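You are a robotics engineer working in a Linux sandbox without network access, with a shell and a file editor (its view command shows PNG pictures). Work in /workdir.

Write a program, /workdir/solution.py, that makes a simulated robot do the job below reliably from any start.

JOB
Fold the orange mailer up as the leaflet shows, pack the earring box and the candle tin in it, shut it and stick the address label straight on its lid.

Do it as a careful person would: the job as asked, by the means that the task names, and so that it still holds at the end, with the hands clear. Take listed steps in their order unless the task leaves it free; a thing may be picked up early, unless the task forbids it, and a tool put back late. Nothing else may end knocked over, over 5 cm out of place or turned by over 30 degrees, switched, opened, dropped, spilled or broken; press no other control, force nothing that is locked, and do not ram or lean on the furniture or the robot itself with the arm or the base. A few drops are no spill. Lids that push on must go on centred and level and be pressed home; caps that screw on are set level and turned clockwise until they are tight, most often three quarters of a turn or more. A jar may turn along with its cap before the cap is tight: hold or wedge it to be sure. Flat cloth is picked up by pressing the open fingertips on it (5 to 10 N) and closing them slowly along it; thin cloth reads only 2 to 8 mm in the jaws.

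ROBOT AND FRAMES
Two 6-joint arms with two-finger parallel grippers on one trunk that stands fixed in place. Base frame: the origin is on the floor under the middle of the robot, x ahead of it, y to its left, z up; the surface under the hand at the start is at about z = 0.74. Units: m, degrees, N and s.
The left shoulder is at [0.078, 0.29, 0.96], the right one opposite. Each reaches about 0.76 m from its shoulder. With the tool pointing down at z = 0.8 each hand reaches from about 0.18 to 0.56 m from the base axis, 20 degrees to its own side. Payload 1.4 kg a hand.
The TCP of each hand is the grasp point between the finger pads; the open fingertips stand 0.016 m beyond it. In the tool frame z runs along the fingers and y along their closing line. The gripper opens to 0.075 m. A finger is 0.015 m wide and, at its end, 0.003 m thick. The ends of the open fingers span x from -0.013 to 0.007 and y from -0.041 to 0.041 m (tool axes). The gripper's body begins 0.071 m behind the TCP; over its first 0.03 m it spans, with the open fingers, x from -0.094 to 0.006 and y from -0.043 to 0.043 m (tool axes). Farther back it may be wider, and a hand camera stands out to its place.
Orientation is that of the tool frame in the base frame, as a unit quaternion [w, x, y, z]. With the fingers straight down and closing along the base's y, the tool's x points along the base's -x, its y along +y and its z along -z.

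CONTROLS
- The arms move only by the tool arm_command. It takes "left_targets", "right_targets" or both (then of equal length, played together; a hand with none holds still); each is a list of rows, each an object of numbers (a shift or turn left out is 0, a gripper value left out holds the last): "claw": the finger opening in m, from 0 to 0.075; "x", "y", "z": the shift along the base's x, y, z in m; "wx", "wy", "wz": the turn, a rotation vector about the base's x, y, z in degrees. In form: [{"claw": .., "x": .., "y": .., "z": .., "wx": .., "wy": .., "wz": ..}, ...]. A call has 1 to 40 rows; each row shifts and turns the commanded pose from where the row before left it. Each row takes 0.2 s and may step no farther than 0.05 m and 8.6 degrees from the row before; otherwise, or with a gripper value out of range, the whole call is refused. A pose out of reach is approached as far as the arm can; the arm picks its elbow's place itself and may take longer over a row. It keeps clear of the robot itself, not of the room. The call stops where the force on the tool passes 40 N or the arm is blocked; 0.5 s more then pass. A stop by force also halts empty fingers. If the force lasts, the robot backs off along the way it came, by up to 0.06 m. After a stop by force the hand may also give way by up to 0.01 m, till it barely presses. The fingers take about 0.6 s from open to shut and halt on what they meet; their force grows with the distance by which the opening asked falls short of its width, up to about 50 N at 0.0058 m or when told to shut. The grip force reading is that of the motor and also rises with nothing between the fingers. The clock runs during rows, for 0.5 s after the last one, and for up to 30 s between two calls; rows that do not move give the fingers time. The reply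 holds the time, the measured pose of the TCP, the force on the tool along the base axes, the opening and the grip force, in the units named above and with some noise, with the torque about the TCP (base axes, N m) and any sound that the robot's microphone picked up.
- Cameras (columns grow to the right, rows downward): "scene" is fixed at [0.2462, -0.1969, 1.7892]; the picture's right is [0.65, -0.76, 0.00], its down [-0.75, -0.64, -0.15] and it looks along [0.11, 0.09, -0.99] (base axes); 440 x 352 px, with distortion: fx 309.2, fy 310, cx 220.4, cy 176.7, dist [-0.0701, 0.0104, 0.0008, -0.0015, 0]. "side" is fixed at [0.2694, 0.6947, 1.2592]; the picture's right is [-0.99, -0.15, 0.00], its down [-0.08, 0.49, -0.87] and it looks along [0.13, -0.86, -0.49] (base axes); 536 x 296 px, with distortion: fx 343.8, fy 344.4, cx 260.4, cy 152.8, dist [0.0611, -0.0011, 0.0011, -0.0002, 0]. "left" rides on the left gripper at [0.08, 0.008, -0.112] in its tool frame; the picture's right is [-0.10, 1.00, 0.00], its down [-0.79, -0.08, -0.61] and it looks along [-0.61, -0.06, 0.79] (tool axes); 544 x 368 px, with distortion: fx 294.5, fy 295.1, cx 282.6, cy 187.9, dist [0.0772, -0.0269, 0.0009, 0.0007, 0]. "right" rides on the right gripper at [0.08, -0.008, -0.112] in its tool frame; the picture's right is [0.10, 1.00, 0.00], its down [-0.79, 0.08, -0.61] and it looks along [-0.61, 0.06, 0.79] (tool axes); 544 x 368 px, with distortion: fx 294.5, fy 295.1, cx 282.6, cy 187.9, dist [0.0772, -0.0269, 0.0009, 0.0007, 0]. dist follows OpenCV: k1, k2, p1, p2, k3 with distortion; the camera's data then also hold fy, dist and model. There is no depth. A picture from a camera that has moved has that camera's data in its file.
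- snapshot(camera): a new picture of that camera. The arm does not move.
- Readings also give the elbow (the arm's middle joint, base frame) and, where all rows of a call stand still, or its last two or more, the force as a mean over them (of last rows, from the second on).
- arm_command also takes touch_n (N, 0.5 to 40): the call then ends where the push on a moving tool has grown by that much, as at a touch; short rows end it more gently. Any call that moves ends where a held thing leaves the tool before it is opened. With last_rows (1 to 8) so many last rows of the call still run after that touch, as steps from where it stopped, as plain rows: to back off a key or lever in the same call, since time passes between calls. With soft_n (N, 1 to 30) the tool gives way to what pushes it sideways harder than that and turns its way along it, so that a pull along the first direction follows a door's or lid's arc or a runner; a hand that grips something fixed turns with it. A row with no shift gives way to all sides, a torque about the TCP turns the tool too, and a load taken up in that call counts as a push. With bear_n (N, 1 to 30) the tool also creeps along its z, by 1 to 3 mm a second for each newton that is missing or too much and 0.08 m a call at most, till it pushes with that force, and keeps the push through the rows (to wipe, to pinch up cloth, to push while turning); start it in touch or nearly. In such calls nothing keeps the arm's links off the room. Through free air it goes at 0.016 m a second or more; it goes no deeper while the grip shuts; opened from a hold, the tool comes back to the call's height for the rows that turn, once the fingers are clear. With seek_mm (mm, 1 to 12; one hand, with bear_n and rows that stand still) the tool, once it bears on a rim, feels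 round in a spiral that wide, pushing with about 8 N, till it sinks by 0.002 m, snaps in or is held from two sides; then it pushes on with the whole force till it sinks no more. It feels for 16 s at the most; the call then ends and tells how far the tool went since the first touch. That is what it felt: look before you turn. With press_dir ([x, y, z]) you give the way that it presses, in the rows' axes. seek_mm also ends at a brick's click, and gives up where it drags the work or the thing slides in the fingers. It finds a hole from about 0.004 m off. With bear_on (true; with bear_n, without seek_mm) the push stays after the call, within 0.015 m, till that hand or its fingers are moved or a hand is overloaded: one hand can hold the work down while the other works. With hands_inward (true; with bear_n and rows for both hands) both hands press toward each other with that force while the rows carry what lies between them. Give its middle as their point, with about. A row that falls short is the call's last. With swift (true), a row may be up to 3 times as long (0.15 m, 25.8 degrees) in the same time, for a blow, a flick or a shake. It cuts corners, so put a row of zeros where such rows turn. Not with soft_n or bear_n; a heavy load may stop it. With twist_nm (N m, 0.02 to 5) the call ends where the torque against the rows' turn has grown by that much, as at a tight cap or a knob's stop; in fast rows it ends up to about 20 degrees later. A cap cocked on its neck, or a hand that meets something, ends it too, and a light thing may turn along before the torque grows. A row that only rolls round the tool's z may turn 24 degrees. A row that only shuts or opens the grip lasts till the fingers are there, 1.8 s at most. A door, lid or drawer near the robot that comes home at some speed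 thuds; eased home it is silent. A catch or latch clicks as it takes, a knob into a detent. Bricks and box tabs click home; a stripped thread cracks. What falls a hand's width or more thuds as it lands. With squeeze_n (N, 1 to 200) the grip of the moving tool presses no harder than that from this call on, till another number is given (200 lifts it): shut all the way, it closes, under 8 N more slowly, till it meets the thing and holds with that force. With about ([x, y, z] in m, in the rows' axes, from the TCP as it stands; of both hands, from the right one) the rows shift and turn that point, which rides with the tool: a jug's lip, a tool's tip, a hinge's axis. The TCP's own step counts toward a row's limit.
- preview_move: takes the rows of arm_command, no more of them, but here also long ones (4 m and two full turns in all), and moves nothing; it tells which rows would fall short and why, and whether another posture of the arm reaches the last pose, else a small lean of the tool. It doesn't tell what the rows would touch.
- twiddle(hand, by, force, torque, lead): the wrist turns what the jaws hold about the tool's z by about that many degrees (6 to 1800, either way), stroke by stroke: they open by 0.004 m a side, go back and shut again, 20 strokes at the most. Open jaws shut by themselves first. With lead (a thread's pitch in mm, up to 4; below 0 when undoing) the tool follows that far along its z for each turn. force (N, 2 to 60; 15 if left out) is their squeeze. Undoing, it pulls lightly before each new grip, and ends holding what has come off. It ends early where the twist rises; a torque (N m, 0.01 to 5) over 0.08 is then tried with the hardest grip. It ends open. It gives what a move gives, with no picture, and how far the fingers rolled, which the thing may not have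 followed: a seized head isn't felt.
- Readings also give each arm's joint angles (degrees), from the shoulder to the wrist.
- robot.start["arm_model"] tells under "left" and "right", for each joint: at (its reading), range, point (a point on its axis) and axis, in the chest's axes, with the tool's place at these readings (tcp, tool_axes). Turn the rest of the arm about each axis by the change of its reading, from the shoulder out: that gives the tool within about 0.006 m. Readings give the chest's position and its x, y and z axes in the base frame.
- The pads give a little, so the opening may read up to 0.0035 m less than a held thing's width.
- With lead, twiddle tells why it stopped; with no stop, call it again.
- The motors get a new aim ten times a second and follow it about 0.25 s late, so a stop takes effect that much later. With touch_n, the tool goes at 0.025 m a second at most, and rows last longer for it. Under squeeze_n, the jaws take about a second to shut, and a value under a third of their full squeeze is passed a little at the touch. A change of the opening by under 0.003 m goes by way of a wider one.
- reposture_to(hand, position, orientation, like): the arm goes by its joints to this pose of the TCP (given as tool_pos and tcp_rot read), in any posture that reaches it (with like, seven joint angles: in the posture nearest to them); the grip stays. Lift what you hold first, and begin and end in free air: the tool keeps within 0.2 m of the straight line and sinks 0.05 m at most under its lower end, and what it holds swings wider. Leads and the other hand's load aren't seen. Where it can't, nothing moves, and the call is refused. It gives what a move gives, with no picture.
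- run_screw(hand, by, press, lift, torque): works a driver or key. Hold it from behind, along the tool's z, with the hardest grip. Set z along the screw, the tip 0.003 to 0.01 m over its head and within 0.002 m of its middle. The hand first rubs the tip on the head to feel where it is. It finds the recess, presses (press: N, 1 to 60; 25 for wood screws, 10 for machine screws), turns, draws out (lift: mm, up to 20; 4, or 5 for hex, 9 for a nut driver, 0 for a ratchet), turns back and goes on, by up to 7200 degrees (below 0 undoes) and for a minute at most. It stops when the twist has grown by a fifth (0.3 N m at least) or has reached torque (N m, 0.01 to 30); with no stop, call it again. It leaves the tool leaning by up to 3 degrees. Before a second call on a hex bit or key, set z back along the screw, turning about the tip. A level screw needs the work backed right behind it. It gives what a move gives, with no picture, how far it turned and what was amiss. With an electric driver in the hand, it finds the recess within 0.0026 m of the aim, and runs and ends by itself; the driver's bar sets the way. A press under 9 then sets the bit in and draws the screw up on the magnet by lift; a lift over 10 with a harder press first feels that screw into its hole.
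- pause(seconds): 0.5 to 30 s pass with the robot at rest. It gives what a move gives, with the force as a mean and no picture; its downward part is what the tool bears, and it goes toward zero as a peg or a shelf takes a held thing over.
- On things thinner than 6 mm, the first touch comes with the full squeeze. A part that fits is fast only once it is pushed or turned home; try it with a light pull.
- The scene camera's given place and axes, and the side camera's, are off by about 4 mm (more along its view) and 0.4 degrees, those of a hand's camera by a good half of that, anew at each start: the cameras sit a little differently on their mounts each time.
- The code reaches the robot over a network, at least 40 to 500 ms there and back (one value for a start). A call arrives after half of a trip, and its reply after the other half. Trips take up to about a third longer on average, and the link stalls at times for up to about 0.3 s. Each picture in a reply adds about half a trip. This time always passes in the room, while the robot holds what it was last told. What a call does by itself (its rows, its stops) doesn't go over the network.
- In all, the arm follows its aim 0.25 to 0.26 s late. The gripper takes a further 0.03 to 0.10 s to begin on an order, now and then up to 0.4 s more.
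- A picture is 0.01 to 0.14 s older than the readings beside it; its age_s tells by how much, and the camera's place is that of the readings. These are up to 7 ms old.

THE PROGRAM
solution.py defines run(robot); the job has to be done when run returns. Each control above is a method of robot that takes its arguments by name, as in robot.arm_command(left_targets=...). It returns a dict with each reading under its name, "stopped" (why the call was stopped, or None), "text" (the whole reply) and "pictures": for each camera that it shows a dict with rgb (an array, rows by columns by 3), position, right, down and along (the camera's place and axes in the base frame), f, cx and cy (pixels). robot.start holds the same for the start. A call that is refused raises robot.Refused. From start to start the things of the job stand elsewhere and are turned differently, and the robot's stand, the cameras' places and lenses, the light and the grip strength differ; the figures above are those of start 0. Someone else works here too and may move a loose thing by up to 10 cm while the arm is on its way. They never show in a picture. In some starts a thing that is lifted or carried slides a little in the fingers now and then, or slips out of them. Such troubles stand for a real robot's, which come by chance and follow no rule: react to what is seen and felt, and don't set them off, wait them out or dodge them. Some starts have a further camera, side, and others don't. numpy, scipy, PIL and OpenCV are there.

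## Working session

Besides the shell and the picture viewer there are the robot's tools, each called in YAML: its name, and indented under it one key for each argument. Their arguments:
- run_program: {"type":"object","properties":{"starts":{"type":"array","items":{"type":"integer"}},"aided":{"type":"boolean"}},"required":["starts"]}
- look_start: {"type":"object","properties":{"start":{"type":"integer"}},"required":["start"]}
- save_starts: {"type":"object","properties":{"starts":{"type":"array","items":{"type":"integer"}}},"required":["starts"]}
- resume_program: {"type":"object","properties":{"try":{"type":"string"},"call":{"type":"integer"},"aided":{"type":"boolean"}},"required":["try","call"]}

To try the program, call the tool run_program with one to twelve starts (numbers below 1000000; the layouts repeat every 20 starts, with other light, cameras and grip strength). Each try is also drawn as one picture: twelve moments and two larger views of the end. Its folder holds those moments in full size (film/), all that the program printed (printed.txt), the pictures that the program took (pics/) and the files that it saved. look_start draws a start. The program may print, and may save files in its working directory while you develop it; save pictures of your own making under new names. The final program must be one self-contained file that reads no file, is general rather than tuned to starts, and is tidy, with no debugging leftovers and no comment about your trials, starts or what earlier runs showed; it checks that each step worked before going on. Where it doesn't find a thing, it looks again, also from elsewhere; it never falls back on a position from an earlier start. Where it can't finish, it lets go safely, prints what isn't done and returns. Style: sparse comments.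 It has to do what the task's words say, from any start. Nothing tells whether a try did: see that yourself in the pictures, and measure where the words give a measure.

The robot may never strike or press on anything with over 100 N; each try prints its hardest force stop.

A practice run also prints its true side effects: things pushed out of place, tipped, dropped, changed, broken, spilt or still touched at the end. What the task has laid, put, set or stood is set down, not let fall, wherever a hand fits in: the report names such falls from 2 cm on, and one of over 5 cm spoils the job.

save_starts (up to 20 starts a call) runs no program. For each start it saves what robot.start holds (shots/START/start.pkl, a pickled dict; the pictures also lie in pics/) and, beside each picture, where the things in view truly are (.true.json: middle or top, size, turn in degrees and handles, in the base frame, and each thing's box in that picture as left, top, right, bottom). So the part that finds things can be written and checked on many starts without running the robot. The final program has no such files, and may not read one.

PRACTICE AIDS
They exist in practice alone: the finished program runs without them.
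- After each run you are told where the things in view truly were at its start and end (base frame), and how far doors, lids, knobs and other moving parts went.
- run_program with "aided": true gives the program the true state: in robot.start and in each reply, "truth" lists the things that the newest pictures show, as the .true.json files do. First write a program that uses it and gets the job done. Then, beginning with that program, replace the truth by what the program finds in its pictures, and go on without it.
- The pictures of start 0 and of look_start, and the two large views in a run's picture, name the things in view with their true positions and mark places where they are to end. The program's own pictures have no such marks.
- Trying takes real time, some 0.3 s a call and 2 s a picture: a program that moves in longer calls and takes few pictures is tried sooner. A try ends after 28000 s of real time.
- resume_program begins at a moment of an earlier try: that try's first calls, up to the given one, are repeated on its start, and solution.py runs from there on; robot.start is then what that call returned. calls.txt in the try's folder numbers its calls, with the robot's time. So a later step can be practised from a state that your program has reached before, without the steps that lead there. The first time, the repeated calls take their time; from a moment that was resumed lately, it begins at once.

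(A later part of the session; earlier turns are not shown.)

View /workdir/v/s0_scene.png

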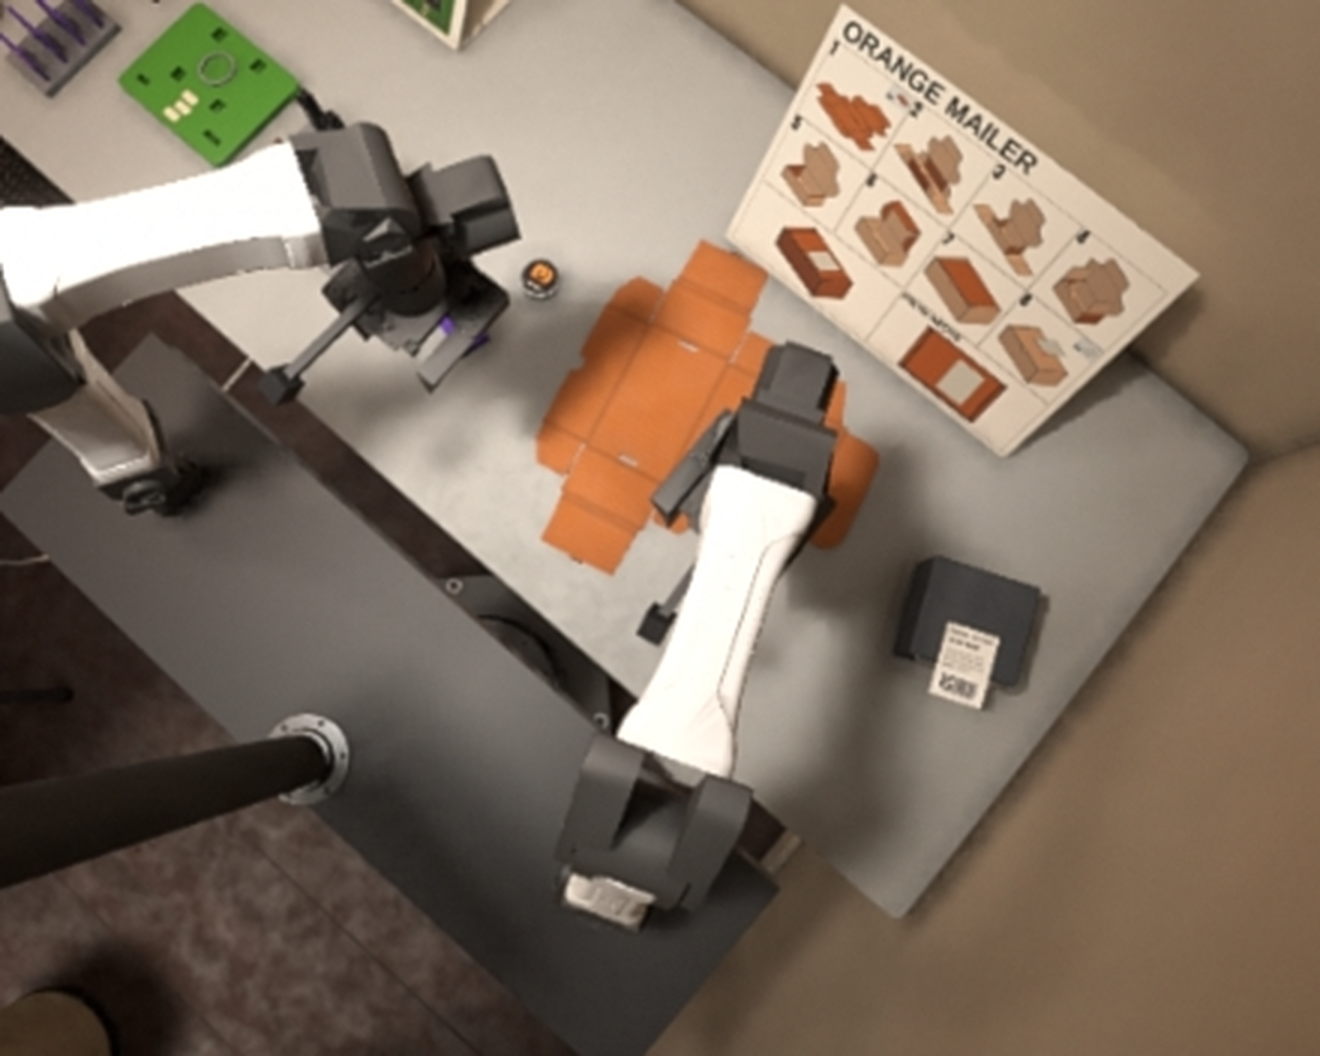

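View /workdir/v/s0_side.png

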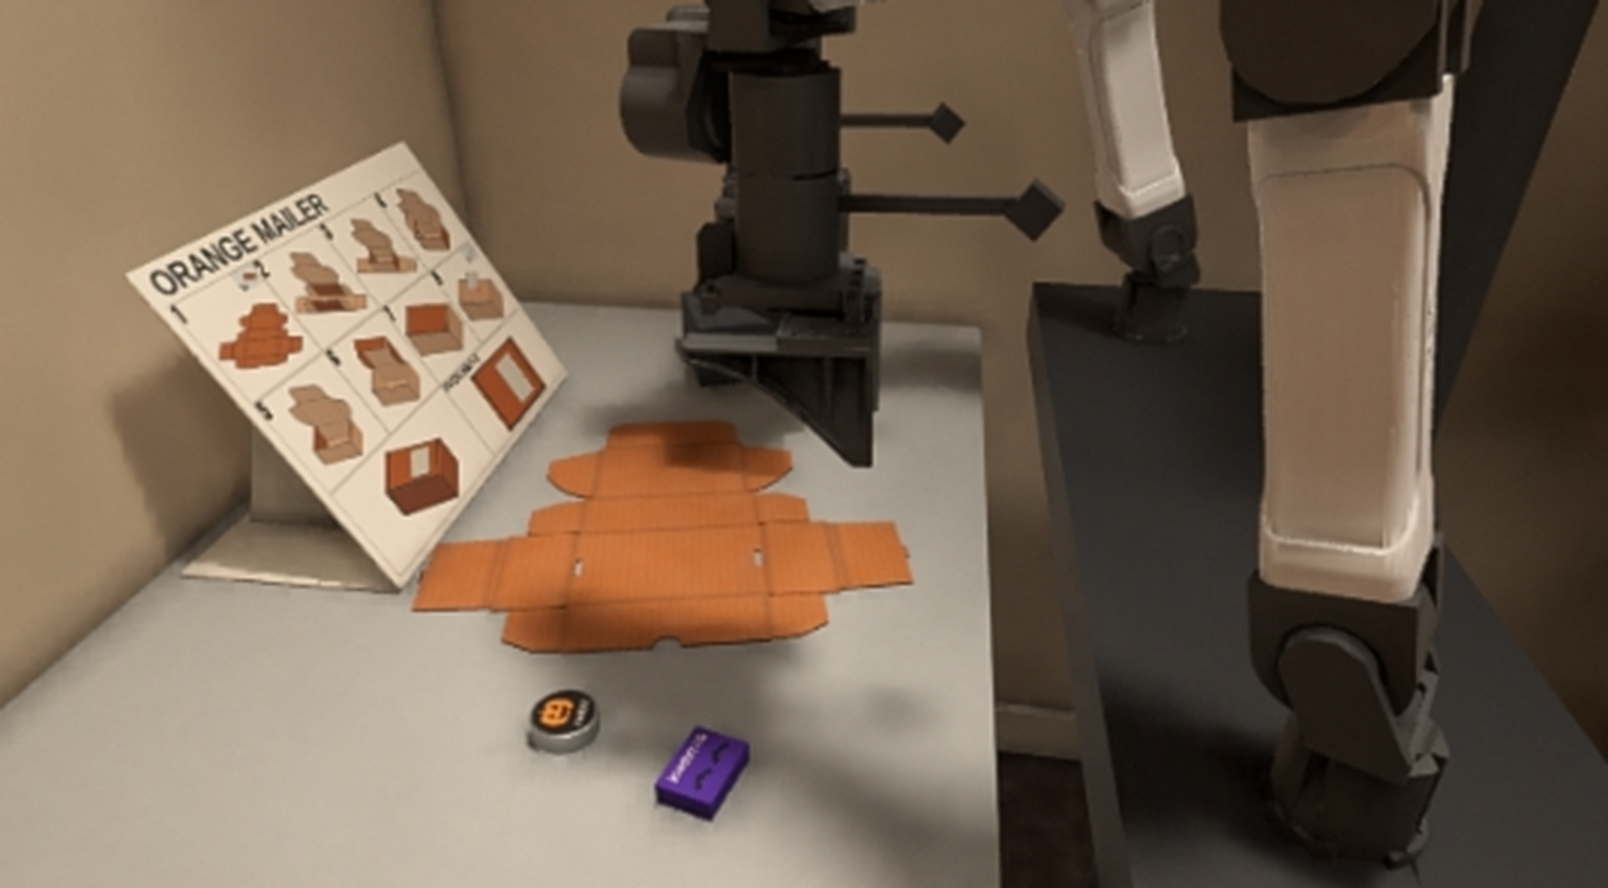

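View /workdir/v/s0_right.png

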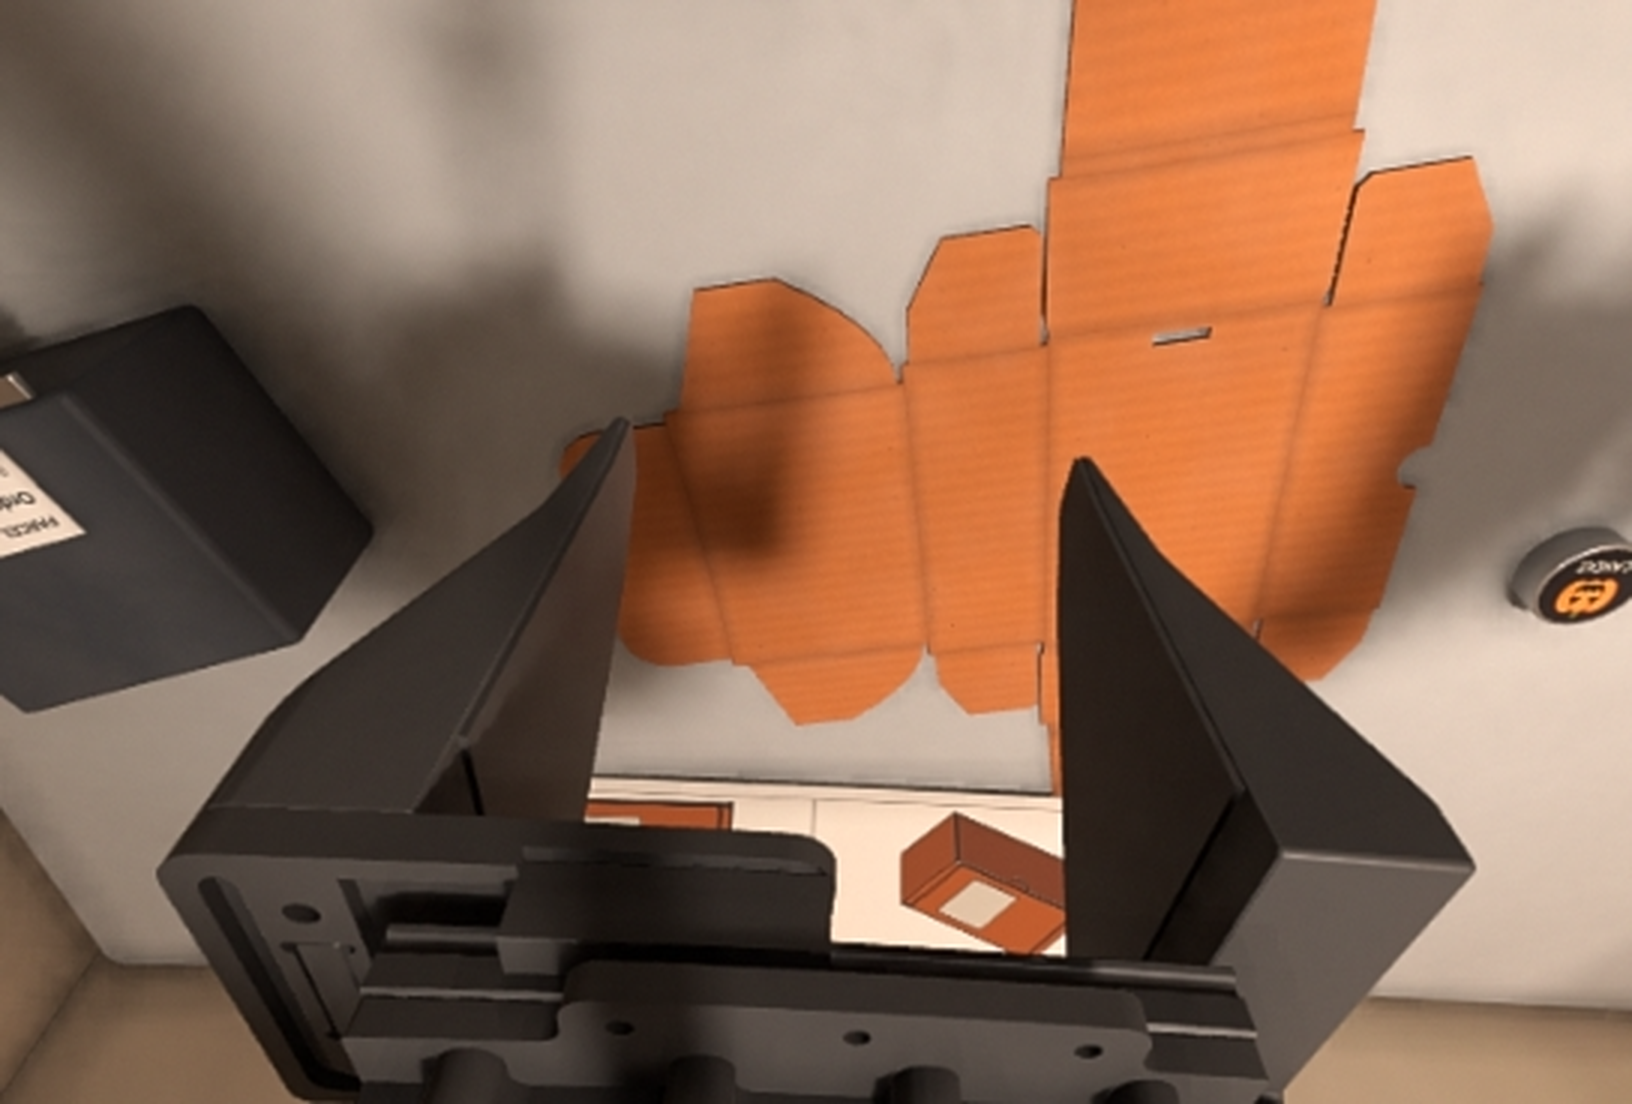

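View /workdir/v/s0_left.png

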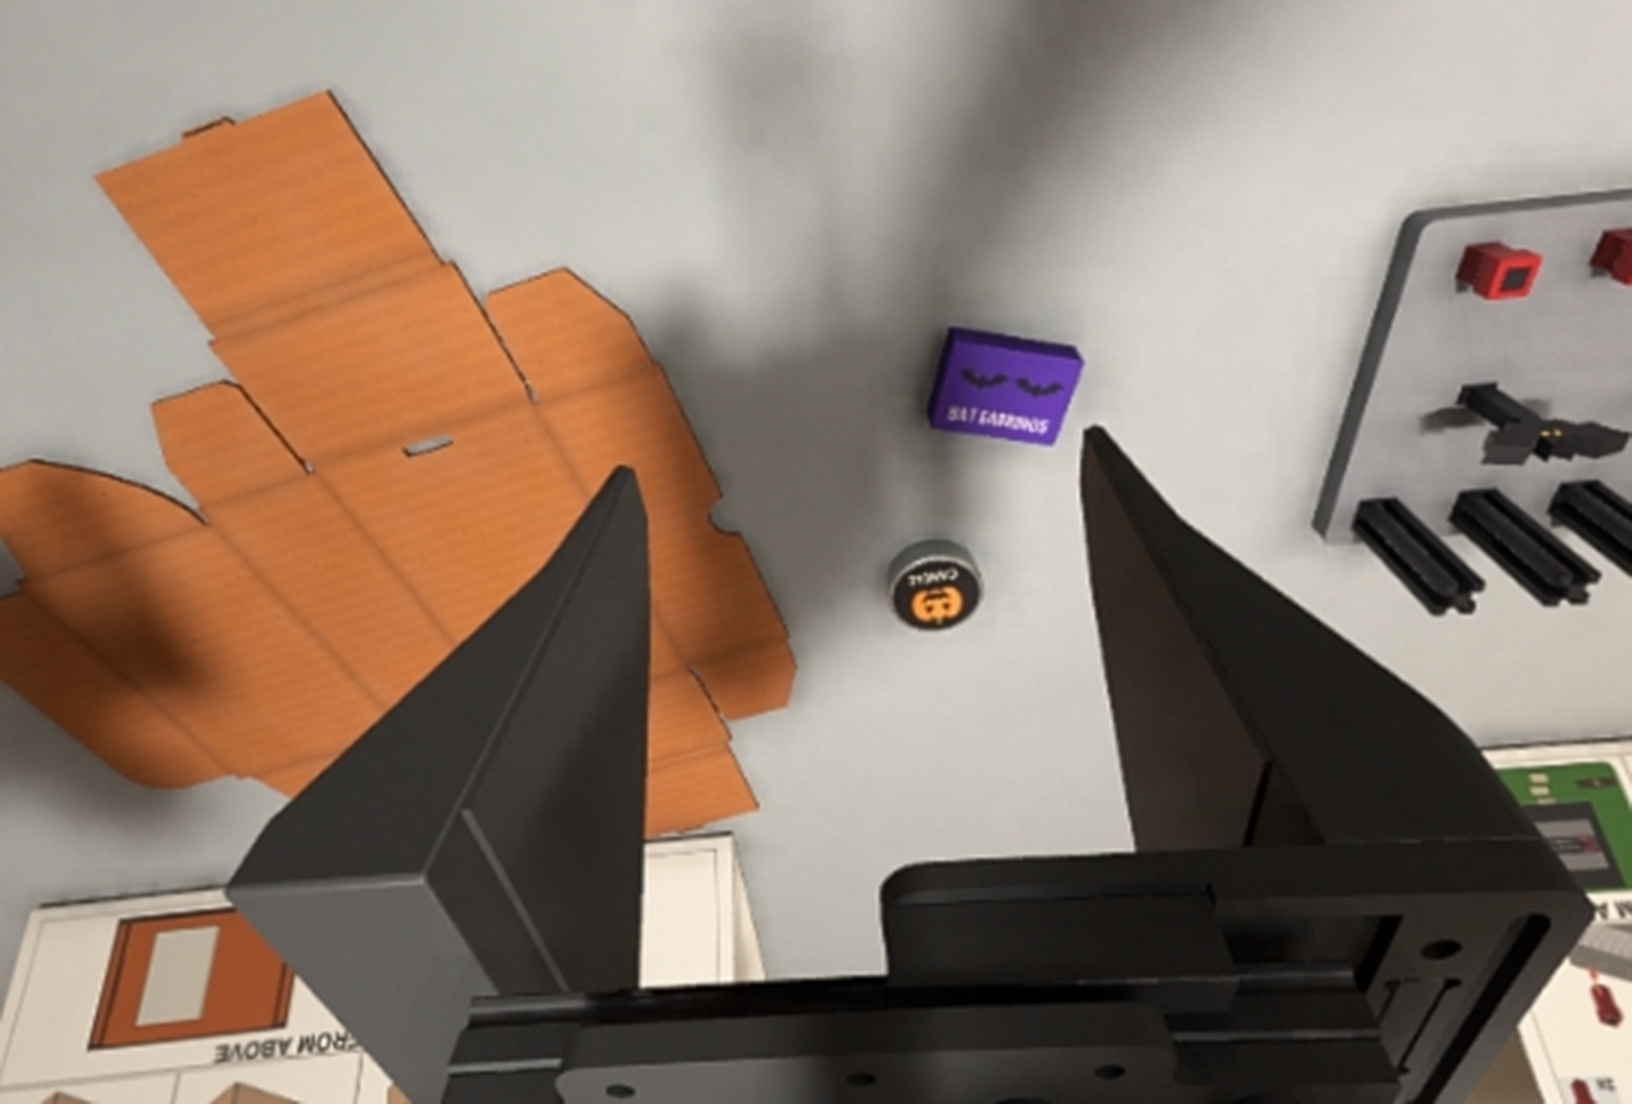

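```bash
cd /workdir; python3 -c "
import json,glob,pickle
for s in range(20):
    T={}
    for f in glob.glob(f'shots/{s}/pics/*.true.json'):
        for t in json.load(open(f))['things']: T[t['name']]=t
    d=pickle.load(open(f'shots/{s}/start.pkl','rb'))
    print(s,list(d['pictures']),d['left_tool_pos'],d['right_tool_pos'],d['chest position'])
    for n in ['orange mailer','earring box','candle tin','address label']:
        t=T.get(n)
        if t: print('    ',n,t['centre'],t['size'],t['yaw'],t['foot_top_z'])
    print('     others',[n for n in T if not n.startswith('orange') and n not in ['earring box','candle tin','address label']])
"
python3 -c "
from PIL import Image
W,H=440,352
M=Image.new('RGB',(W*4,H*3))
import os
for k in range(2):
  M=Image.new('RGB',(W*4,H*3))
  for i in range(10):
    im=Image.open(f'/workdir/shots/{k*10+i}/pics/000_scene.png');print(im.size,end=' ')
    M.paste(im,((i%4)*W,(i//4)*H))
  M.save(f'/workdir/v/scenes{k}.png')
"
```

```text
0 ['scene', 'right', 'left', 'side'] [0.3026, 0.1454, 0.9821] [0.3571, -0.1674, 0.9554] [-0.0, 0.0001, 0.96]
     orange mailer [0.478, -0.007, 0.741] [0.166, 0.103, 0.003] -167.0 [0.74, 0.743]
     earring box [0.396, 0.225, 0.748] [0.056, 0.04, 0.017] 75.0 [0.74, 0.757]
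     candle tin [0.5, 0.194, 0.748] [0.047, 0.047, 0.017] -84.0 [0.74, 0.757]
     address label [0.456, -0.447, 0.815] [0.056, 0.076, 0.0] -67.0 [0.815, 0.816]
     others []
1 ['scene', 'right', 'left', 'side'] [0.3802, 0.2622, 0.9557] [0.324, -0.0879, 0.9554] [0.0001, -0.0001, 0.9599]
     orange mailer [0.514, 0.015, 0.741] [0.166, 0.103, 0.003] 38.0 [0.74, 0.743]
     earring box [0.492, 0.439, 0.748] [0.056, 0.04, 0.017] -172.0 [0.74, 0.757]
     candle tin [0.51, 0.315, 0.748] [0.047, 0.047, 0.017] 132.0 [0.74, 0.757]
     address label [0.574, -0.257, 0.815] [0.056, 0.076, 0.0] -78.0 [0.815, 0.816]
     others []
2 ['scene', 'right', 'left', 'side'] [0.3697, 0.286, 0.9554] [0.272, -0.0105, 0.9558] [-0.0, -0.0, 0.9602]
     orange mailer [0.384, 0.085, 0.741] [0.166, 0.103, 0.003] -102.0 [0.74, 0.743]
     earring box [0.327, 0.313, 0.748] [0.056, 0.04, 0.017] -176.0 [0.74, 0.757]
     candle tin [0.391, 0.391, 0.748] [0.047, 0.047, 0.017] 168.0 [0.74, 0.757]
     address label [0.556, -0.298, 0.815] [0.056, 0.076, 0.0] -92.0 [0.815, 0.816]
     others []
3 ['scene', 'right', 'left', 'side'] [0.2573, 0.0908, 0.9927] [0.338, -0.2023, 0.9549] [0.0, -0.0001, 0.9601]
     orange mailer [0.395, -0.127, 0.741] [0.166, 0.103, 0.003] 54.0 [0.74, 0.743]
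     earring box [0.526, 0.298, 0.748] [0.056, 0.04, 0.017] 3.0 [0.74, 0.757]
     candle tin [0.352, 0.142, 0.748] [0.047, 0.047, 0.017] -50.0 [0.74, 0.757]
     address label [0.501, -0.37, 0.815] [0.056, 0.076, 0.0] -57.0 [0.815, 0.816]
     others []
4 ['scene', 'right', 'left', 'side'] [0.2565, 0.0893, 1.0111] [0.31, -0.1211, 0.985] [0.0, 0.0002, 0.96]
     orange mailer [0.487, -0.067, 0.741] [0.166, 0.103, 0.003] -65.0 [0.74, 0.743]
     earring box [0.509, 0.159, 0.748] [0.056, 0.04, 0.017] -143.0 [0.74, 0.757]
     candle tin [0.5, 0.27, 0.748] [0.047, 0.047, 0.017] -48.0 [0.74, 0.757]
     address label [0.563, -0.369, 0.815] [0.056, 0.076, 0.0] -68.0 [0.815, 0.816]
     others []
5 ['scene', 'right', 'left', 'side'] [0.3053, 0.1342, 0.9552] [0.3077, -0.1304, 1.0027] [-0.0001, 0.0001, 0.9601]
     orange mailer [0.326, -0.079, 0.741] [0.166, 0.103, 0.003] -56.0 [0.74, 0.743]
     earring box [0.432, 0.186, 0.748] [0.056, 0.04, 0.017] 62.0 [0.74, 0.757]
     candle tin [0.411, 0.35, 0.748] [0.047, 0.047, 0.017] 77.0 [0.74, 0.757]
     address label [0.332, -0.368, 0.815] [0.056, 0.076, 0.0] -114.0 [0.815, 0.816]
     others []
6 ['scene', 'right', 'left', 'side'] [0.2331, 0.4935, 0.9779] [0.2614, -0.0756, 1.0143] [-0.0, -0.0, 0.9599]
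     orange mailer [0.348, 0.02, 0.741] [0.166, 0.103, 0.003] -101.0 [0.74, 0.743]
     earring box [0.346, 0.303, 0.748] [0.056, 0.04, 0.017] 72.0 [0.74, 0.757]
     candle tin [0.461, 0.278, 0.748] [0.047, 0.047, 0.017] 61.0 [0.74, 0.757]
     address label [0.534, -0.235, 0.815] [0.056, 0.076, 0.0] -52.0 [0.815, 0.816]
     others ['chimney', 'roof bat', 'gravestone', 'grooved corner post']
7 ['scene', 'right', 'left', 'side'] [0.3293, 0.521, 0.9563] [0.2596, -0.0876, 1.004] [0.0001, -0.0002, 0.96]
     orange mailer [0.339, -0.036, 0.741] [0.166, 0.103, 0.003] -99.0 [0.74, 0.743]
     earring box [0.455, 0.224, 0.748] [0.056, 0.04, 0.017] 114.0 [0.74, 0.757]
     candle tin [0.361, 0.219, 0.748] [0.047, 0.047, 0.017] 85.0 [0.74, 0.757]
     address label [0.435, -0.358, 0.815] [0.056, 0.076, 0.0] -76.0 [0.815, 0.816]
     others ['gravestone', 'dead tree', 'chimney', 'roof bat', 'grooved corner post', 'post holder']
8 ['scene', 'right', 'left', 'side'] [0.2691, 0.4542, 0.9541] [0.3061, -0.1294, 0.9556] [-0.0, -0.0002, 0.9601]
     orange mailer [0.375, -0.06, 0.741] [0.166, 0.103, 0.003] -86.0 [0.74, 0.743]
     earring box [0.475, 0.165, 0.748] [0.056, 0.04, 0.017] 147.0 [0.74, 0.757]
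     candle tin [0.529, 0.257, 0.748] [0.047, 0.047, 0.017] 33.0 [0.74, 0.757]
     address label [0.5, -0.362, 0.815] [0.056, 0.076, 0.0] -108.0 [0.815, 0.816]
     others ['chimney', 'roof bat', 'gravestone']
9 ['scene', 'right', 'left', 'side'] [0.2925, 0.4139, 0.9531] [0.3131, -0.2407, 0.9554] [0.0001, 0.0001, 0.96]
     orange mailer [0.498, -0.19, 0.741] [0.166, 0.103, 0.003] 43.0 [0.74, 0.743]
     earring box [0.601, 0.15, 0.748] [0.056, 0.04, 0.017] -114.0 [0.74, 0.757]
     candle tin [0.68, 0.036, 0.748] [0.047, 0.047, 0.017] 120.0 [0.74, 0.757]
     address label [0.633, -0.391, 0.815] [0.056, 0.076, 0.0] -123.0 [0.815, 0.816]
     others ['chimney', 'gravestone']
10 ['scene', 'right', 'left', 'side'] [0.3064, 0.135, 1.0028] [0.2624, -0.0764, 1.015] [-0.0001, 0.0003, 0.9599]
     orange mailer [0.466, 0.025, 0.741] [0.166, 0.103, 0.003] 129.0 [0.74, 0.743]
     earring box [0.421, 0.339, 0.748] [0.056, 0.04, 0.017] -159.0 [0.74, 0.757]
     candle tin [0.525, 0.221, 0.748] [0.047, 0.047, 0.017] -77.0 [0.74, 0.757]
     address label [0.562, -0.357, 0.815] [0.056, 0.076, 0.0] -62.0 [0.815, 0.816]
     others []
11 ['scene', 'right', 'left', 'side'] [0.2771, 0.2812, 0.9761] [0.2712, -0.0231, 0.956] [0.0, 0.0003, 0.96]
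     orange mailer [0.372, 0.114, 0.741] [0.166, 0.103, 0.003] -136.0 [0.74, 0.743]
     earring box [0.343, 0.383, 0.748] [0.056, 0.04, 0.017] 75.0 [0.74, 0.757]
     candle tin [0.485, 0.355, 0.748] [0.047, 0.047, 0.017] 147.0 [0.74, 0.757]
     address label [0.455, -0.201, 0.815] [0.056, 0.076, 0.0] -94.0 [0.815, 0.816]
     others []
12 ['scene', 'right', 'left', 'side'] [0.3607, 0.1678, 0.957] [0.2995, -0.1428, 1.011] [-0.0001, -0.0, 0.96]
     orange mailer [0.407, -0.006, 0.741] [0.166, 0.103, 0.003] -42.0 [0.74, 0.743]
     earring box [0.275, 0.22, 0.748] [0.056, 0.04, 0.017] 23.0 [0.74, 0.757]
     candle tin [0.358, 0.33, 0.748] [0.047, 0.047, 0.017] 79.0 [0.74, 0.757]
     address label [0.485, -0.417, 0.815] [0.056, 0.076, 0.0] -69.0 [0.815, 0.816]
     others []
13 ['scene', 'right', 'left', 'side'] [0.3302, 0.2192, 0.955] [0.2681, -0.0603, 0.9553] [0.0001, -0.0002, 0.9601]
     orange mailer [0.394, 0.019, 0.741] [0.166, 0.103, 0.003] -64.0 [0.74, 0.743]
     earring box [0.353, 0.428, 0.748] [0.056, 0.04, 0.017] -166.0 [0.74, 0.757]
     candle tin [0.437, 0.301, 0.748] [0.047, 0.047, 0.017] -103.0 [0.74, 0.757]
     address label [0.59, -0.266, 0.815] [0.056, 0.076, 0.0] -105.0 [0.815, 0.816]
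     others []
14 ['scene', 'right', 'left', 'side'] [0.3266, 0.221, 0.9545] [0.2707, -0.0301, 0.9562] [-0.0001, 0.0, 0.96]
     orange mailer [0.407, 0.051, 0.741] [0.166, 0.103, 0.003] -81.0 [0.74, 0.743]
     earring box [0.326, 0.33, 0.748] [0.056, 0.04, 0.017] -99.0 [0.74, 0.757]
     candle tin [0.434, 0.349, 0.748] [0.047, 0.047, 0.017] 16.0 [0.74, 0.757]
     address label [0.583, -0.211, 0.815] [0.056, 0.076, 0.0] -74.0 [0.815, 0.816]
     others []
15 ['scene', 'right', 'left', 'side'] [0.3109, 0.2421, 1.0269] [0.2739, -0.0104, 0.955] [-0.0, 0.0, 0.96]
     orange mailer [0.467, 0.162, 0.741] [0.166, 0.103, 0.003] 137.0 [0.74, 0.743]
     earring box [0.267, 0.236, 0.748] [0.056, 0.04, 0.017] -10.0 [0.74, 0.757]
     candle tin [0.346, 0.429, 0.748] [0.047, 0.047, 0.017] 27.0 [0.74, 0.757]
     address label [0.414, -0.314, 0.815] [0.056, 0.076, 0.0] -91.0 [0.815, 0.816]
     others []
16 ['scene', 'right', 'left', 'side'] [0.2976, 0.2536, 0.9946] [0.2701, -0.0349, 0.9557] [0.0001, -0.0001, 0.96]
     orange mailer [0.362, 0.062, 0.741] [0.166, 0.103, 0.003] 117.0 [0.74, 0.743]
     earring box [0.428, 0.333, 0.748] [0.056, 0.04, 0.017] -140.0 [0.74, 0.757]
     candle tin [0.497, 0.241, 0.748] [0.047, 0.047, 0.017] -52.0 [0.74, 0.757]
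     address label [0.298, -0.234, 0.815] [0.056, 0.076, 0.0] -129.0 [0.815, 0.816]
     others []
17 ['scene', 'right', 'left', 'side'] [0.334, 0.2128, 0.9901] [0.2669, -0.0619, 0.9554] [0.0, -0.0001, 0.9601]
     orange mailer [0.376, -0.01, 0.741] [0.166, 0.103, 0.003] -97.0 [0.74, 0.743]
     earring box [0.351, 0.301, 0.748] [0.056, 0.04, 0.017] -130.0 [0.74, 0.757]
     candle tin [0.451, 0.268, 0.748] [0.047, 0.047, 0.017] -139.0 [0.74, 0.757]
     address label [0.388, -0.325, 0.815] [0.056, 0.076, 0.0] -88.0 [0.815, 0.816]
     others []
18 ['scene', 'right', 'left', 'side'] [0.2511, 0.4788, 0.9546] [0.2616, -0.0765, 0.9947] [0.0, 0.0001, 0.96]
     orange mailer [0.509, 0.044, 0.741] [0.166, 0.103, 0.003] -155.0 [0.74, 0.743]
     earring box [0.462, 0.196, 0.748] [0.056, 0.04, 0.017] -129.0 [0.74, 0.757]
     candle tin [0.495, 0.286, 0.748] [0.047, 0.047, 0.017] -175.0 [0.74, 0.757]
     address label [0.524, -0.39, 0.815] [0.056, 0.076, 0.0] -97.0 [0.815, 0.816]
     others ['chimney', 'gravestone', 'roof bat', 'dead tree', 'post holder']
19 ['scene', 'right', 'left', 'side'] [0.2936, 0.2624, 0.9546] [0.2671, -0.0594, 0.9552] [0.0001, 0.0, 0.9598]
     orange mailer [0.467, 0.064, 0.741] [0.166, 0.103, 0.003] 93.0 [0.74, 0.743]
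     earring box [0.345, 0.287, 0.748] [0.056, 0.04, 0.017] -114.0 [0.74, 0.757]
     candle tin [0.44, 0.401, 0.748] [0.047, 0.047, 0.017] -119.0 [0.74, 0.757]
     address label [0.467, -0.214, 0.815] [0.056, 0.076, 0.0] -97.0 [0.815, 0.816]
     others []
(440, 352) (440, 352) (440, 352) (440, 352) (440, 352) (440, 352) (440, 352) (440, 352) (440, 352) (440, 352) (440, 352) (440, 352) (440, 352) (440, 352) (440, 352) (440, 352) (440, 352) (440, 352) (440, 352) (440, 352) 
```

View /workdir/v/scenes0.png

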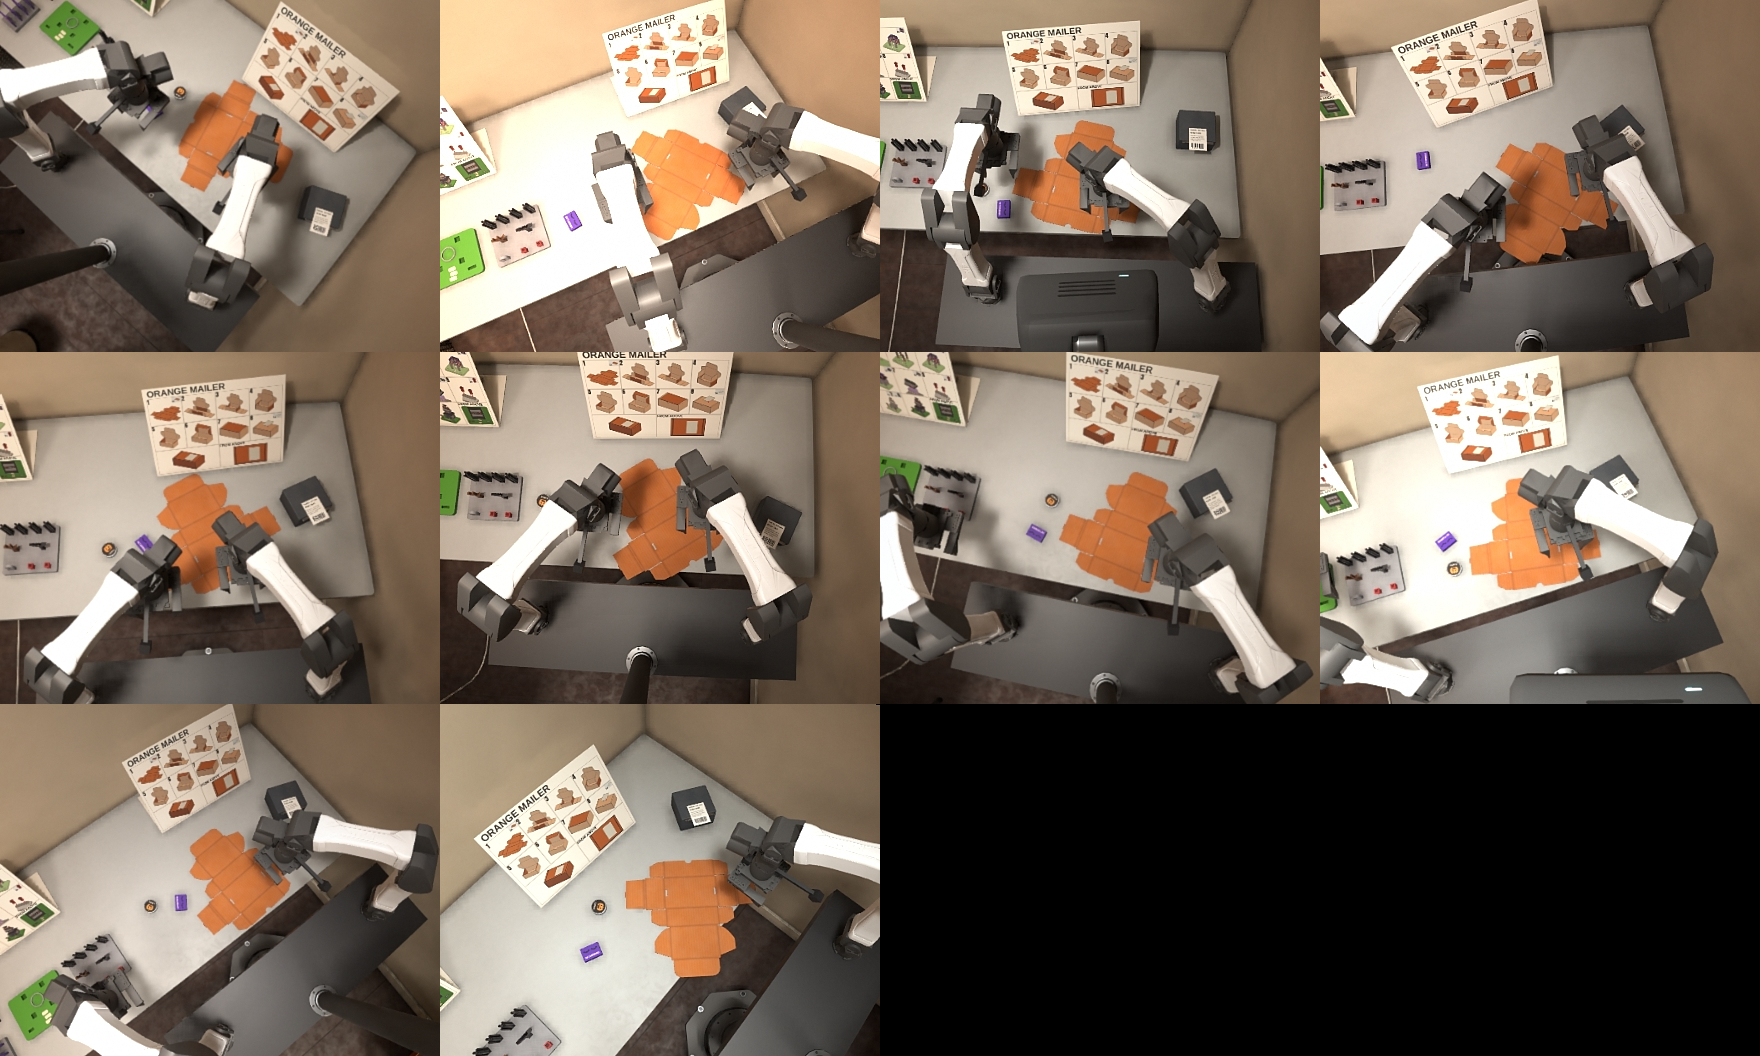

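View /workdir/v/scenes1.png

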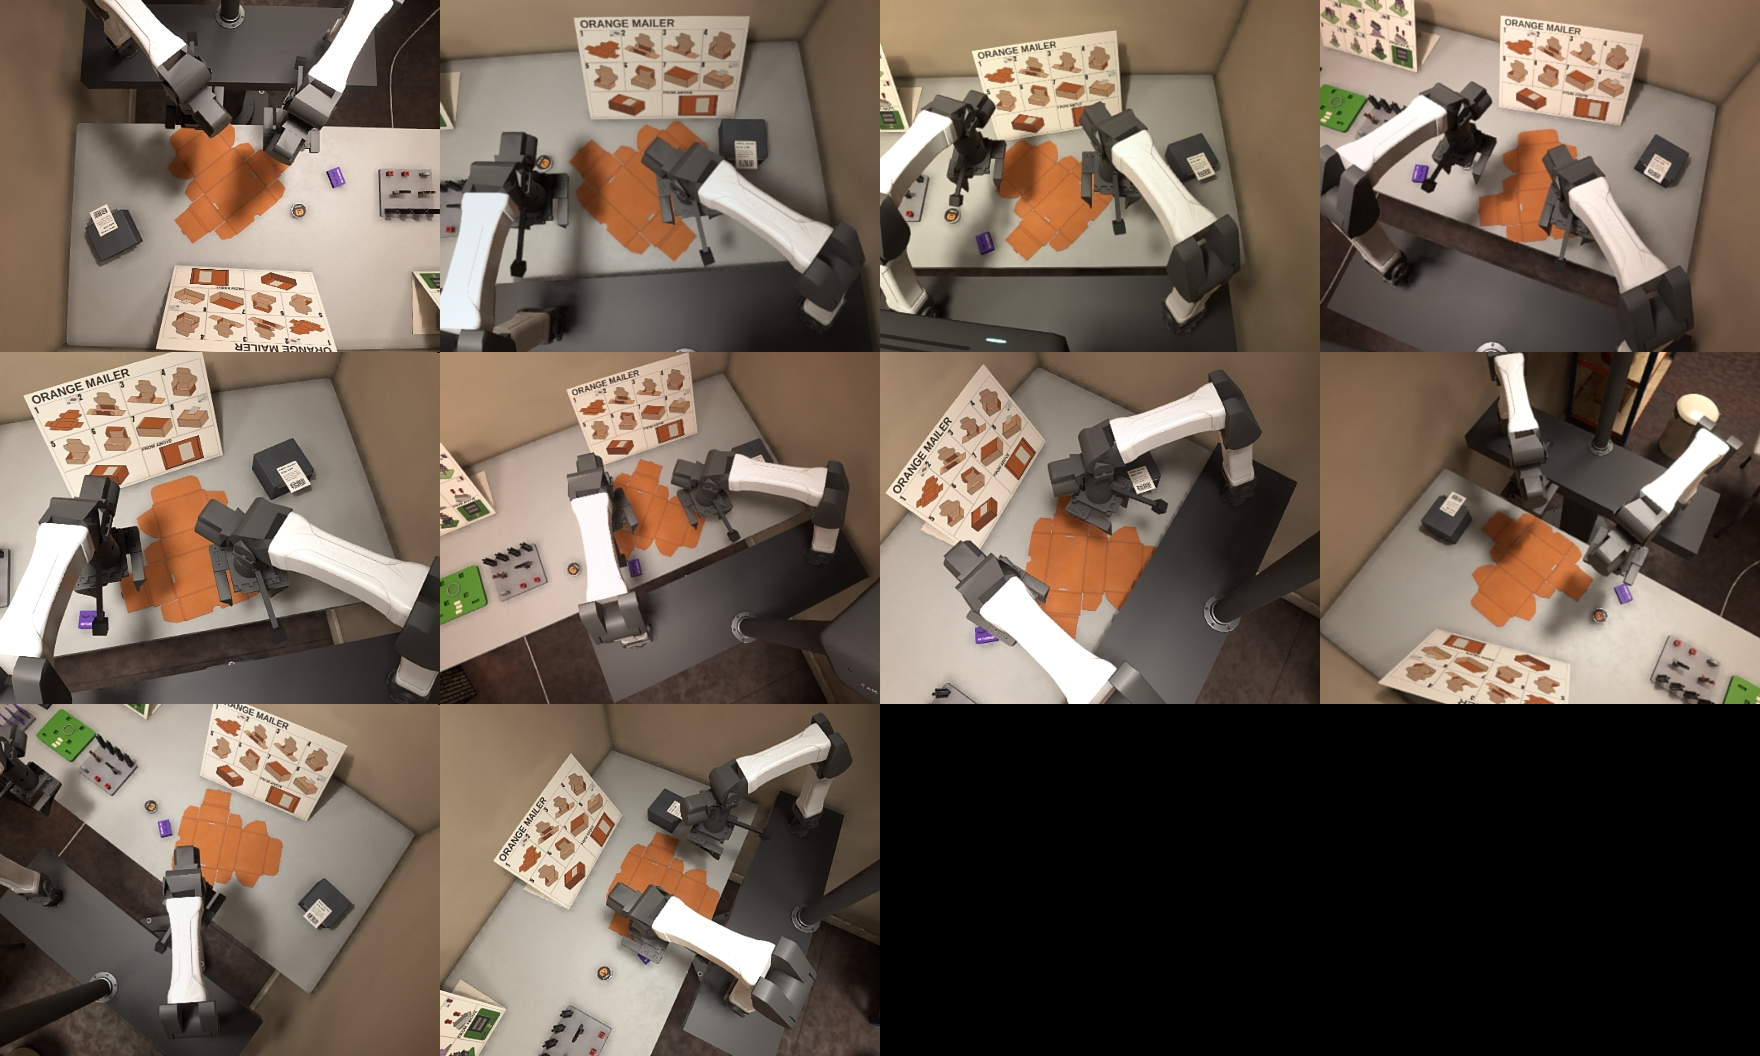

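```bash
cd /workdir; mkdir -p dev; cat > dev/tools.py <<'EOF'
import numpy as np, cv2, json, pickle, glob
from PIL import Image
def loadpic(path):
    c=json.load(open(path.replace('.png','.json')))
    for k in ('position','right','down','along','dist'): c[k]=np.array(c[k],float)
    c['rgb']=np.array(Image.open(path).convert('RGB'))
    return c
def project(c,P):
    P=np.asarray(P,float); d=P-c['position']
    z=d@c['along']; x=d@c['right']/z; y=d@c['down']/z
    k1,k2,p1,p2,k3=c['dist']; r2=x*x+y*y
    g=1+r2*(k1+r2*(k2+r2*k3))
    u=x*g+2*p1*x*y+p2*(r2+2*x*x); v=y*g+p1*(r2+2*y*y)+2*p2*x*y
    bad=(z<0.01)|(r2>2.0)
    return np.stack([np.where(bad,-1e3,u*c['f']+c['cx']),np.where(bad,-1e3,v*c['fy']+c['cy'])],-1)
def topview(c,z=0.742,x0=0.1,x1=0.95,y0=-0.6,y1=0.6,res=0.001):
    xs=np.arange(x1,x0,-res); ys=np.arange(y1,y0,-res)
    X,Y=np.meshgrid(xs,ys,indexing='ij')
    uv=project(c,np.stack([X,Y,np.full_like(X,z)],-1)).astype(np.float32)
    return cv2.remap(c['rgb'],uv[...,0],uv[...,1],cv2.INTER_CUBIC)
def truth(s):
    T={}
    for f in glob.glob(f'/workdir/shots/{s}/pics/*.true.json'):
        for t in json.load(open(f))['things']: T[t['name']]=t
    return T
def montage(ims,cols,path,scale=1.0):
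    ims=[cv2.resize(i,None,fx=scale,fy=scale,interpolation=cv2.INTER_CUBIC if scale>1 else cv2.INTER_AREA) if scale!=1 else i for i in ims]
    h=max(i.shape[0] for i in ims); w=max(i.shape[1] for i in ims)
    M=np.zeros((h*((len(ims)+cols-1)//cols),w*cols,3),np.uint8)
    for k,i in enumerate(ims):
        M[(k//cols)*h:(k//cols)*h+i.shape[0],(k%cols)*w:(k%cols)*w+i.shape[1]]=i
    Image.fromarray(M).save(path)
EOF
cd dev; python3 -c "
from tools import *
ims=[]
for s in range(20):
    c=loadpic(f'../shots/{s}/pics/000_scene.png')
    im=topview(c,x0=0.0,x1=1.0,y0=-0.65,y1=0.65,res=0.003).copy()
    for x in np.arange(0.1,1.0,0.1):
        for y in np.arange(-0.6,0.61,0.1):
            cv2.circle(im,(int((0.65-y)/0.003),int((1.0-x)/0.003)),2 if abs(y)<1e-6 and abs(x-0.4)<1e-6 else 1,(0,0,255),-1)
    cv2.putText(im,str(s),(5,20),0,0.7,(0,255,0),2)
    ims.append(im)
montage(ims,4,'../v/tops.png')
"
python3 - <<'EOF'
import sys; sys.path.insert(0,'/workdir/dev')
from tools import *
np.set_printoptions(precision=4,suppress=True)
acc={}
for s in range(20):
    T=truth(s); m=T['orange mailer']; a=np.radians(m['yaw']); R=np.array([[np.cos(a),-np.sin(a),0],[np.sin(a),np.cos(a),0],[0,0,1]]); c=np.array(m['centre']); c[2]=0.74
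    for n,t in T.items():
        if n.startswith('orange mailer '):
            for k in ('centre','pivot','top'):
                if k in t: acc.setdefault((n,k),[]).append(R.T@(np.array(t[k])-c))
            if 'handles' in t: acc.setdefault((n,'handle'),[]).append(R.T@(np.array(t['handles'][0])-c))
            if 'axis' in t: acc.setdefault((n,'axis'),[]).append(R.T@(np.array(t['axis'])))
for k in sorted(acc): print(k,len(acc[k]),np.mean(acc[k],0),np.std(acc[k],0).max().round(4))
EOF
```

```text
('orange mailer back wall', 'axis') 14 [0.9996 0.0014 0.    ] 0.0046
('orange mailer back wall', 'centre') 14 [-0.0002  0.0807  0.001 ] 0.0006
('orange mailer back wall', 'pivot') 14 [-0.      0.0514  0.001 ] 0.0004
('orange mailer front wall', 'axis') 12 [-0.9997 -0.0018  0.    ] 0.0044
('orange mailer front wall', 'centre') 12 [-0.     -0.0802  0.001 ] 0.0004
('orange mailer front wall', 'pivot') 12 [ 0.0001 -0.0515  0.001 ] 0.0006
('orange mailer inside', 'top') 20 [0.0002 0.004  0.003 ] 0.0004
('orange mailer left back ear', 'axis') 13 [-0.0012  1.0005  0.    ] 0.0045
('orange mailer left back ear', 'centre') 13 [-0.1023  0.0791  0.001 ] 0.0007
('orange mailer left back ear', 'handle') 13 [-0.1195  0.0752  0.001 ] 0.0008
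('orange mailer left back ear', 'pivot') 13 [-0.0798  0.0813  0.001 ] 0.0007
('orange mailer left front ear', 'axis') 11 [-0.0006  1.0004  0.    ] 0.0043
('orange mailer left front ear', 'centre') 11 [-0.1023 -0.079   0.001 ] 0.0006
('orange mailer left front ear', 'handle') 11 [-0.1193 -0.0752  0.001 ] 0.0006
('orange mailer left front ear', 'pivot') 11 [-0.0799 -0.0813  0.001 ] 0.0006
('orange mailer left inner wall', 'axis') 10 [-0.0011  1.0006  0.    ] 0.0042
('orange mailer left inner wall', 'centre') 10 [-0.1761  0.0002  0.001 ] 0.0008
('orange mailer left inner wall', 'handle') 10 [-0.1971 -0.0001  0.001 ] 0.0011
('orange mailer left inner wall', 'pivot') 10 [-0.148   0.0001  0.001 ] 0.0009
('orange mailer left lid wing', 'axis') 11 [-0.001   1.0001  0.    ] 0.0043
('orange mailer left lid wing', 'centre') 11 [-0.0932  0.1597  0.001 ] 0.0009
('orange mailer left lid wing', 'handle') 11 [-0.1133  0.1699  0.001 ] 0.0012
('orange mailer left lid wing', 'pivot') 11 [-0.0722  0.1578  0.001 ] 0.0009
('orange mailer left outer wall', 'axis') 13 [-0.0001  1.0001  0.    ] 0.0041
('orange mailer left outer wall', 'centre') 13 [-0.1127  0.0001  0.001 ] 0.0006
('orange mailer left outer wall', 'pivot') 13 [-0.0832  0.0001  0.001 ] 0.0006
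('orange mailer left wall top', 'axis') 11 [-0.0007  1.0003  0.    ] 0.0042
('orange mailer left wall top', 'centre') 11 [-0.1448  0.      0.001 ] 0.0008
('orange mailer left wall top', 'pivot') 11 [-0.1411  0.0001  0.001 ] 0.0009
('orange mailer lid', 'axis') 11 [0.9997 0.0006 0.    ] 0.0046
('orange mailer lid', 'centre') 11 [-0.      0.1595  0.001 ] 0.0012
('orange mailer lid', 'pivot') 11 [-0.0002  0.1093  0.001 ] 0.0009
('orange mailer right back ear', 'axis') 11 [ 0.0024 -0.999   0.    ] 0.0053
('orange mailer right back ear', 'centre') 11 [0.1023 0.0793 0.001 ] 0.0006
('orange mailer right back ear', 'handle') 11 [0.1195 0.0755 0.001 ] 0.0008
('orange mailer right back ear', 'pivot') 11 [0.0797 0.0815 0.001 ] 0.0008
('orange mailer right front ear', 'axis') 15 [ 0.0028 -0.9996  0.    ] 0.0047
('orange mailer right front ear', 'centre') 15 [ 0.1027 -0.0787  0.001 ] 0.0006
('orange mailer right front ear', 'handle') 15 [ 0.1194 -0.075   0.001 ] 0.0009
('orange mailer right front ear', 'pivot') 15 [ 0.0799 -0.0809  0.001 ] 0.0007
('orange mailer right inner wall', 'axis') 14 [ 0.003  -0.9993  0.    ] 0.0047
('orange mailer right inner wall', 'centre') 14 [0.1763 0.0005 0.0011] 0.001
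('orange mailer right inner wall', 'handle') 14 [0.1973 0.0003 0.0011] 0.0012
('orange mailer right inner wall', 'pivot') 14 [0.1482 0.0003 0.0011] 0.0009
('orange mailer right lid wing', 'axis') 8 [ 0.0003 -0.9991  0.    ] 0.0047
('orange mailer right lid wing', 'centre') 8 [0.0931 0.1598 0.001 ] 0.0012
('orange mailer right lid wing', 'handle') 8 [0.113 0.17  0.001] 0.0011
('orange mailer right lid wing', 'pivot') 8 [0.072  0.1576 0.001 ] 0.0011
('orange mailer right outer wall', 'axis') 15 [ 0.0028 -0.9994  0.    ] 0.0046
('orange mailer right outer wall', 'centre') 15 [0.1125 0.0003 0.0011] 0.0007
('orange mailer right outer wall', 'pivot') 15 [0.0833 0.0004 0.001 ] 0.0005
('orange mailer right wall top', 'axis') 15 [ 0.0028 -0.9994  0.    ] 0.0046
('orange mailer right wall top', 'centre') 15 [0.1449 0.0003 0.0011] 0.0009
('orange mailer right wall top', 'pivot') 15 [0.1412 0.0004 0.0011] 0.0008
('orange mailer tuck flap', 'axis') 8 [0.9992 0.0004 0.    ] 0.0046
('orange mailer tuck flap', 'centre') 8 [-0.      0.2346  0.001 ] 0.0016
('orange mailer tuck flap', 'handle') 8 [0.     0.2521 0.001 ] 0.0016
('orange mailer tuck flap', 'pivot') 8 [0.    0.209 0.001] 0.0015
```

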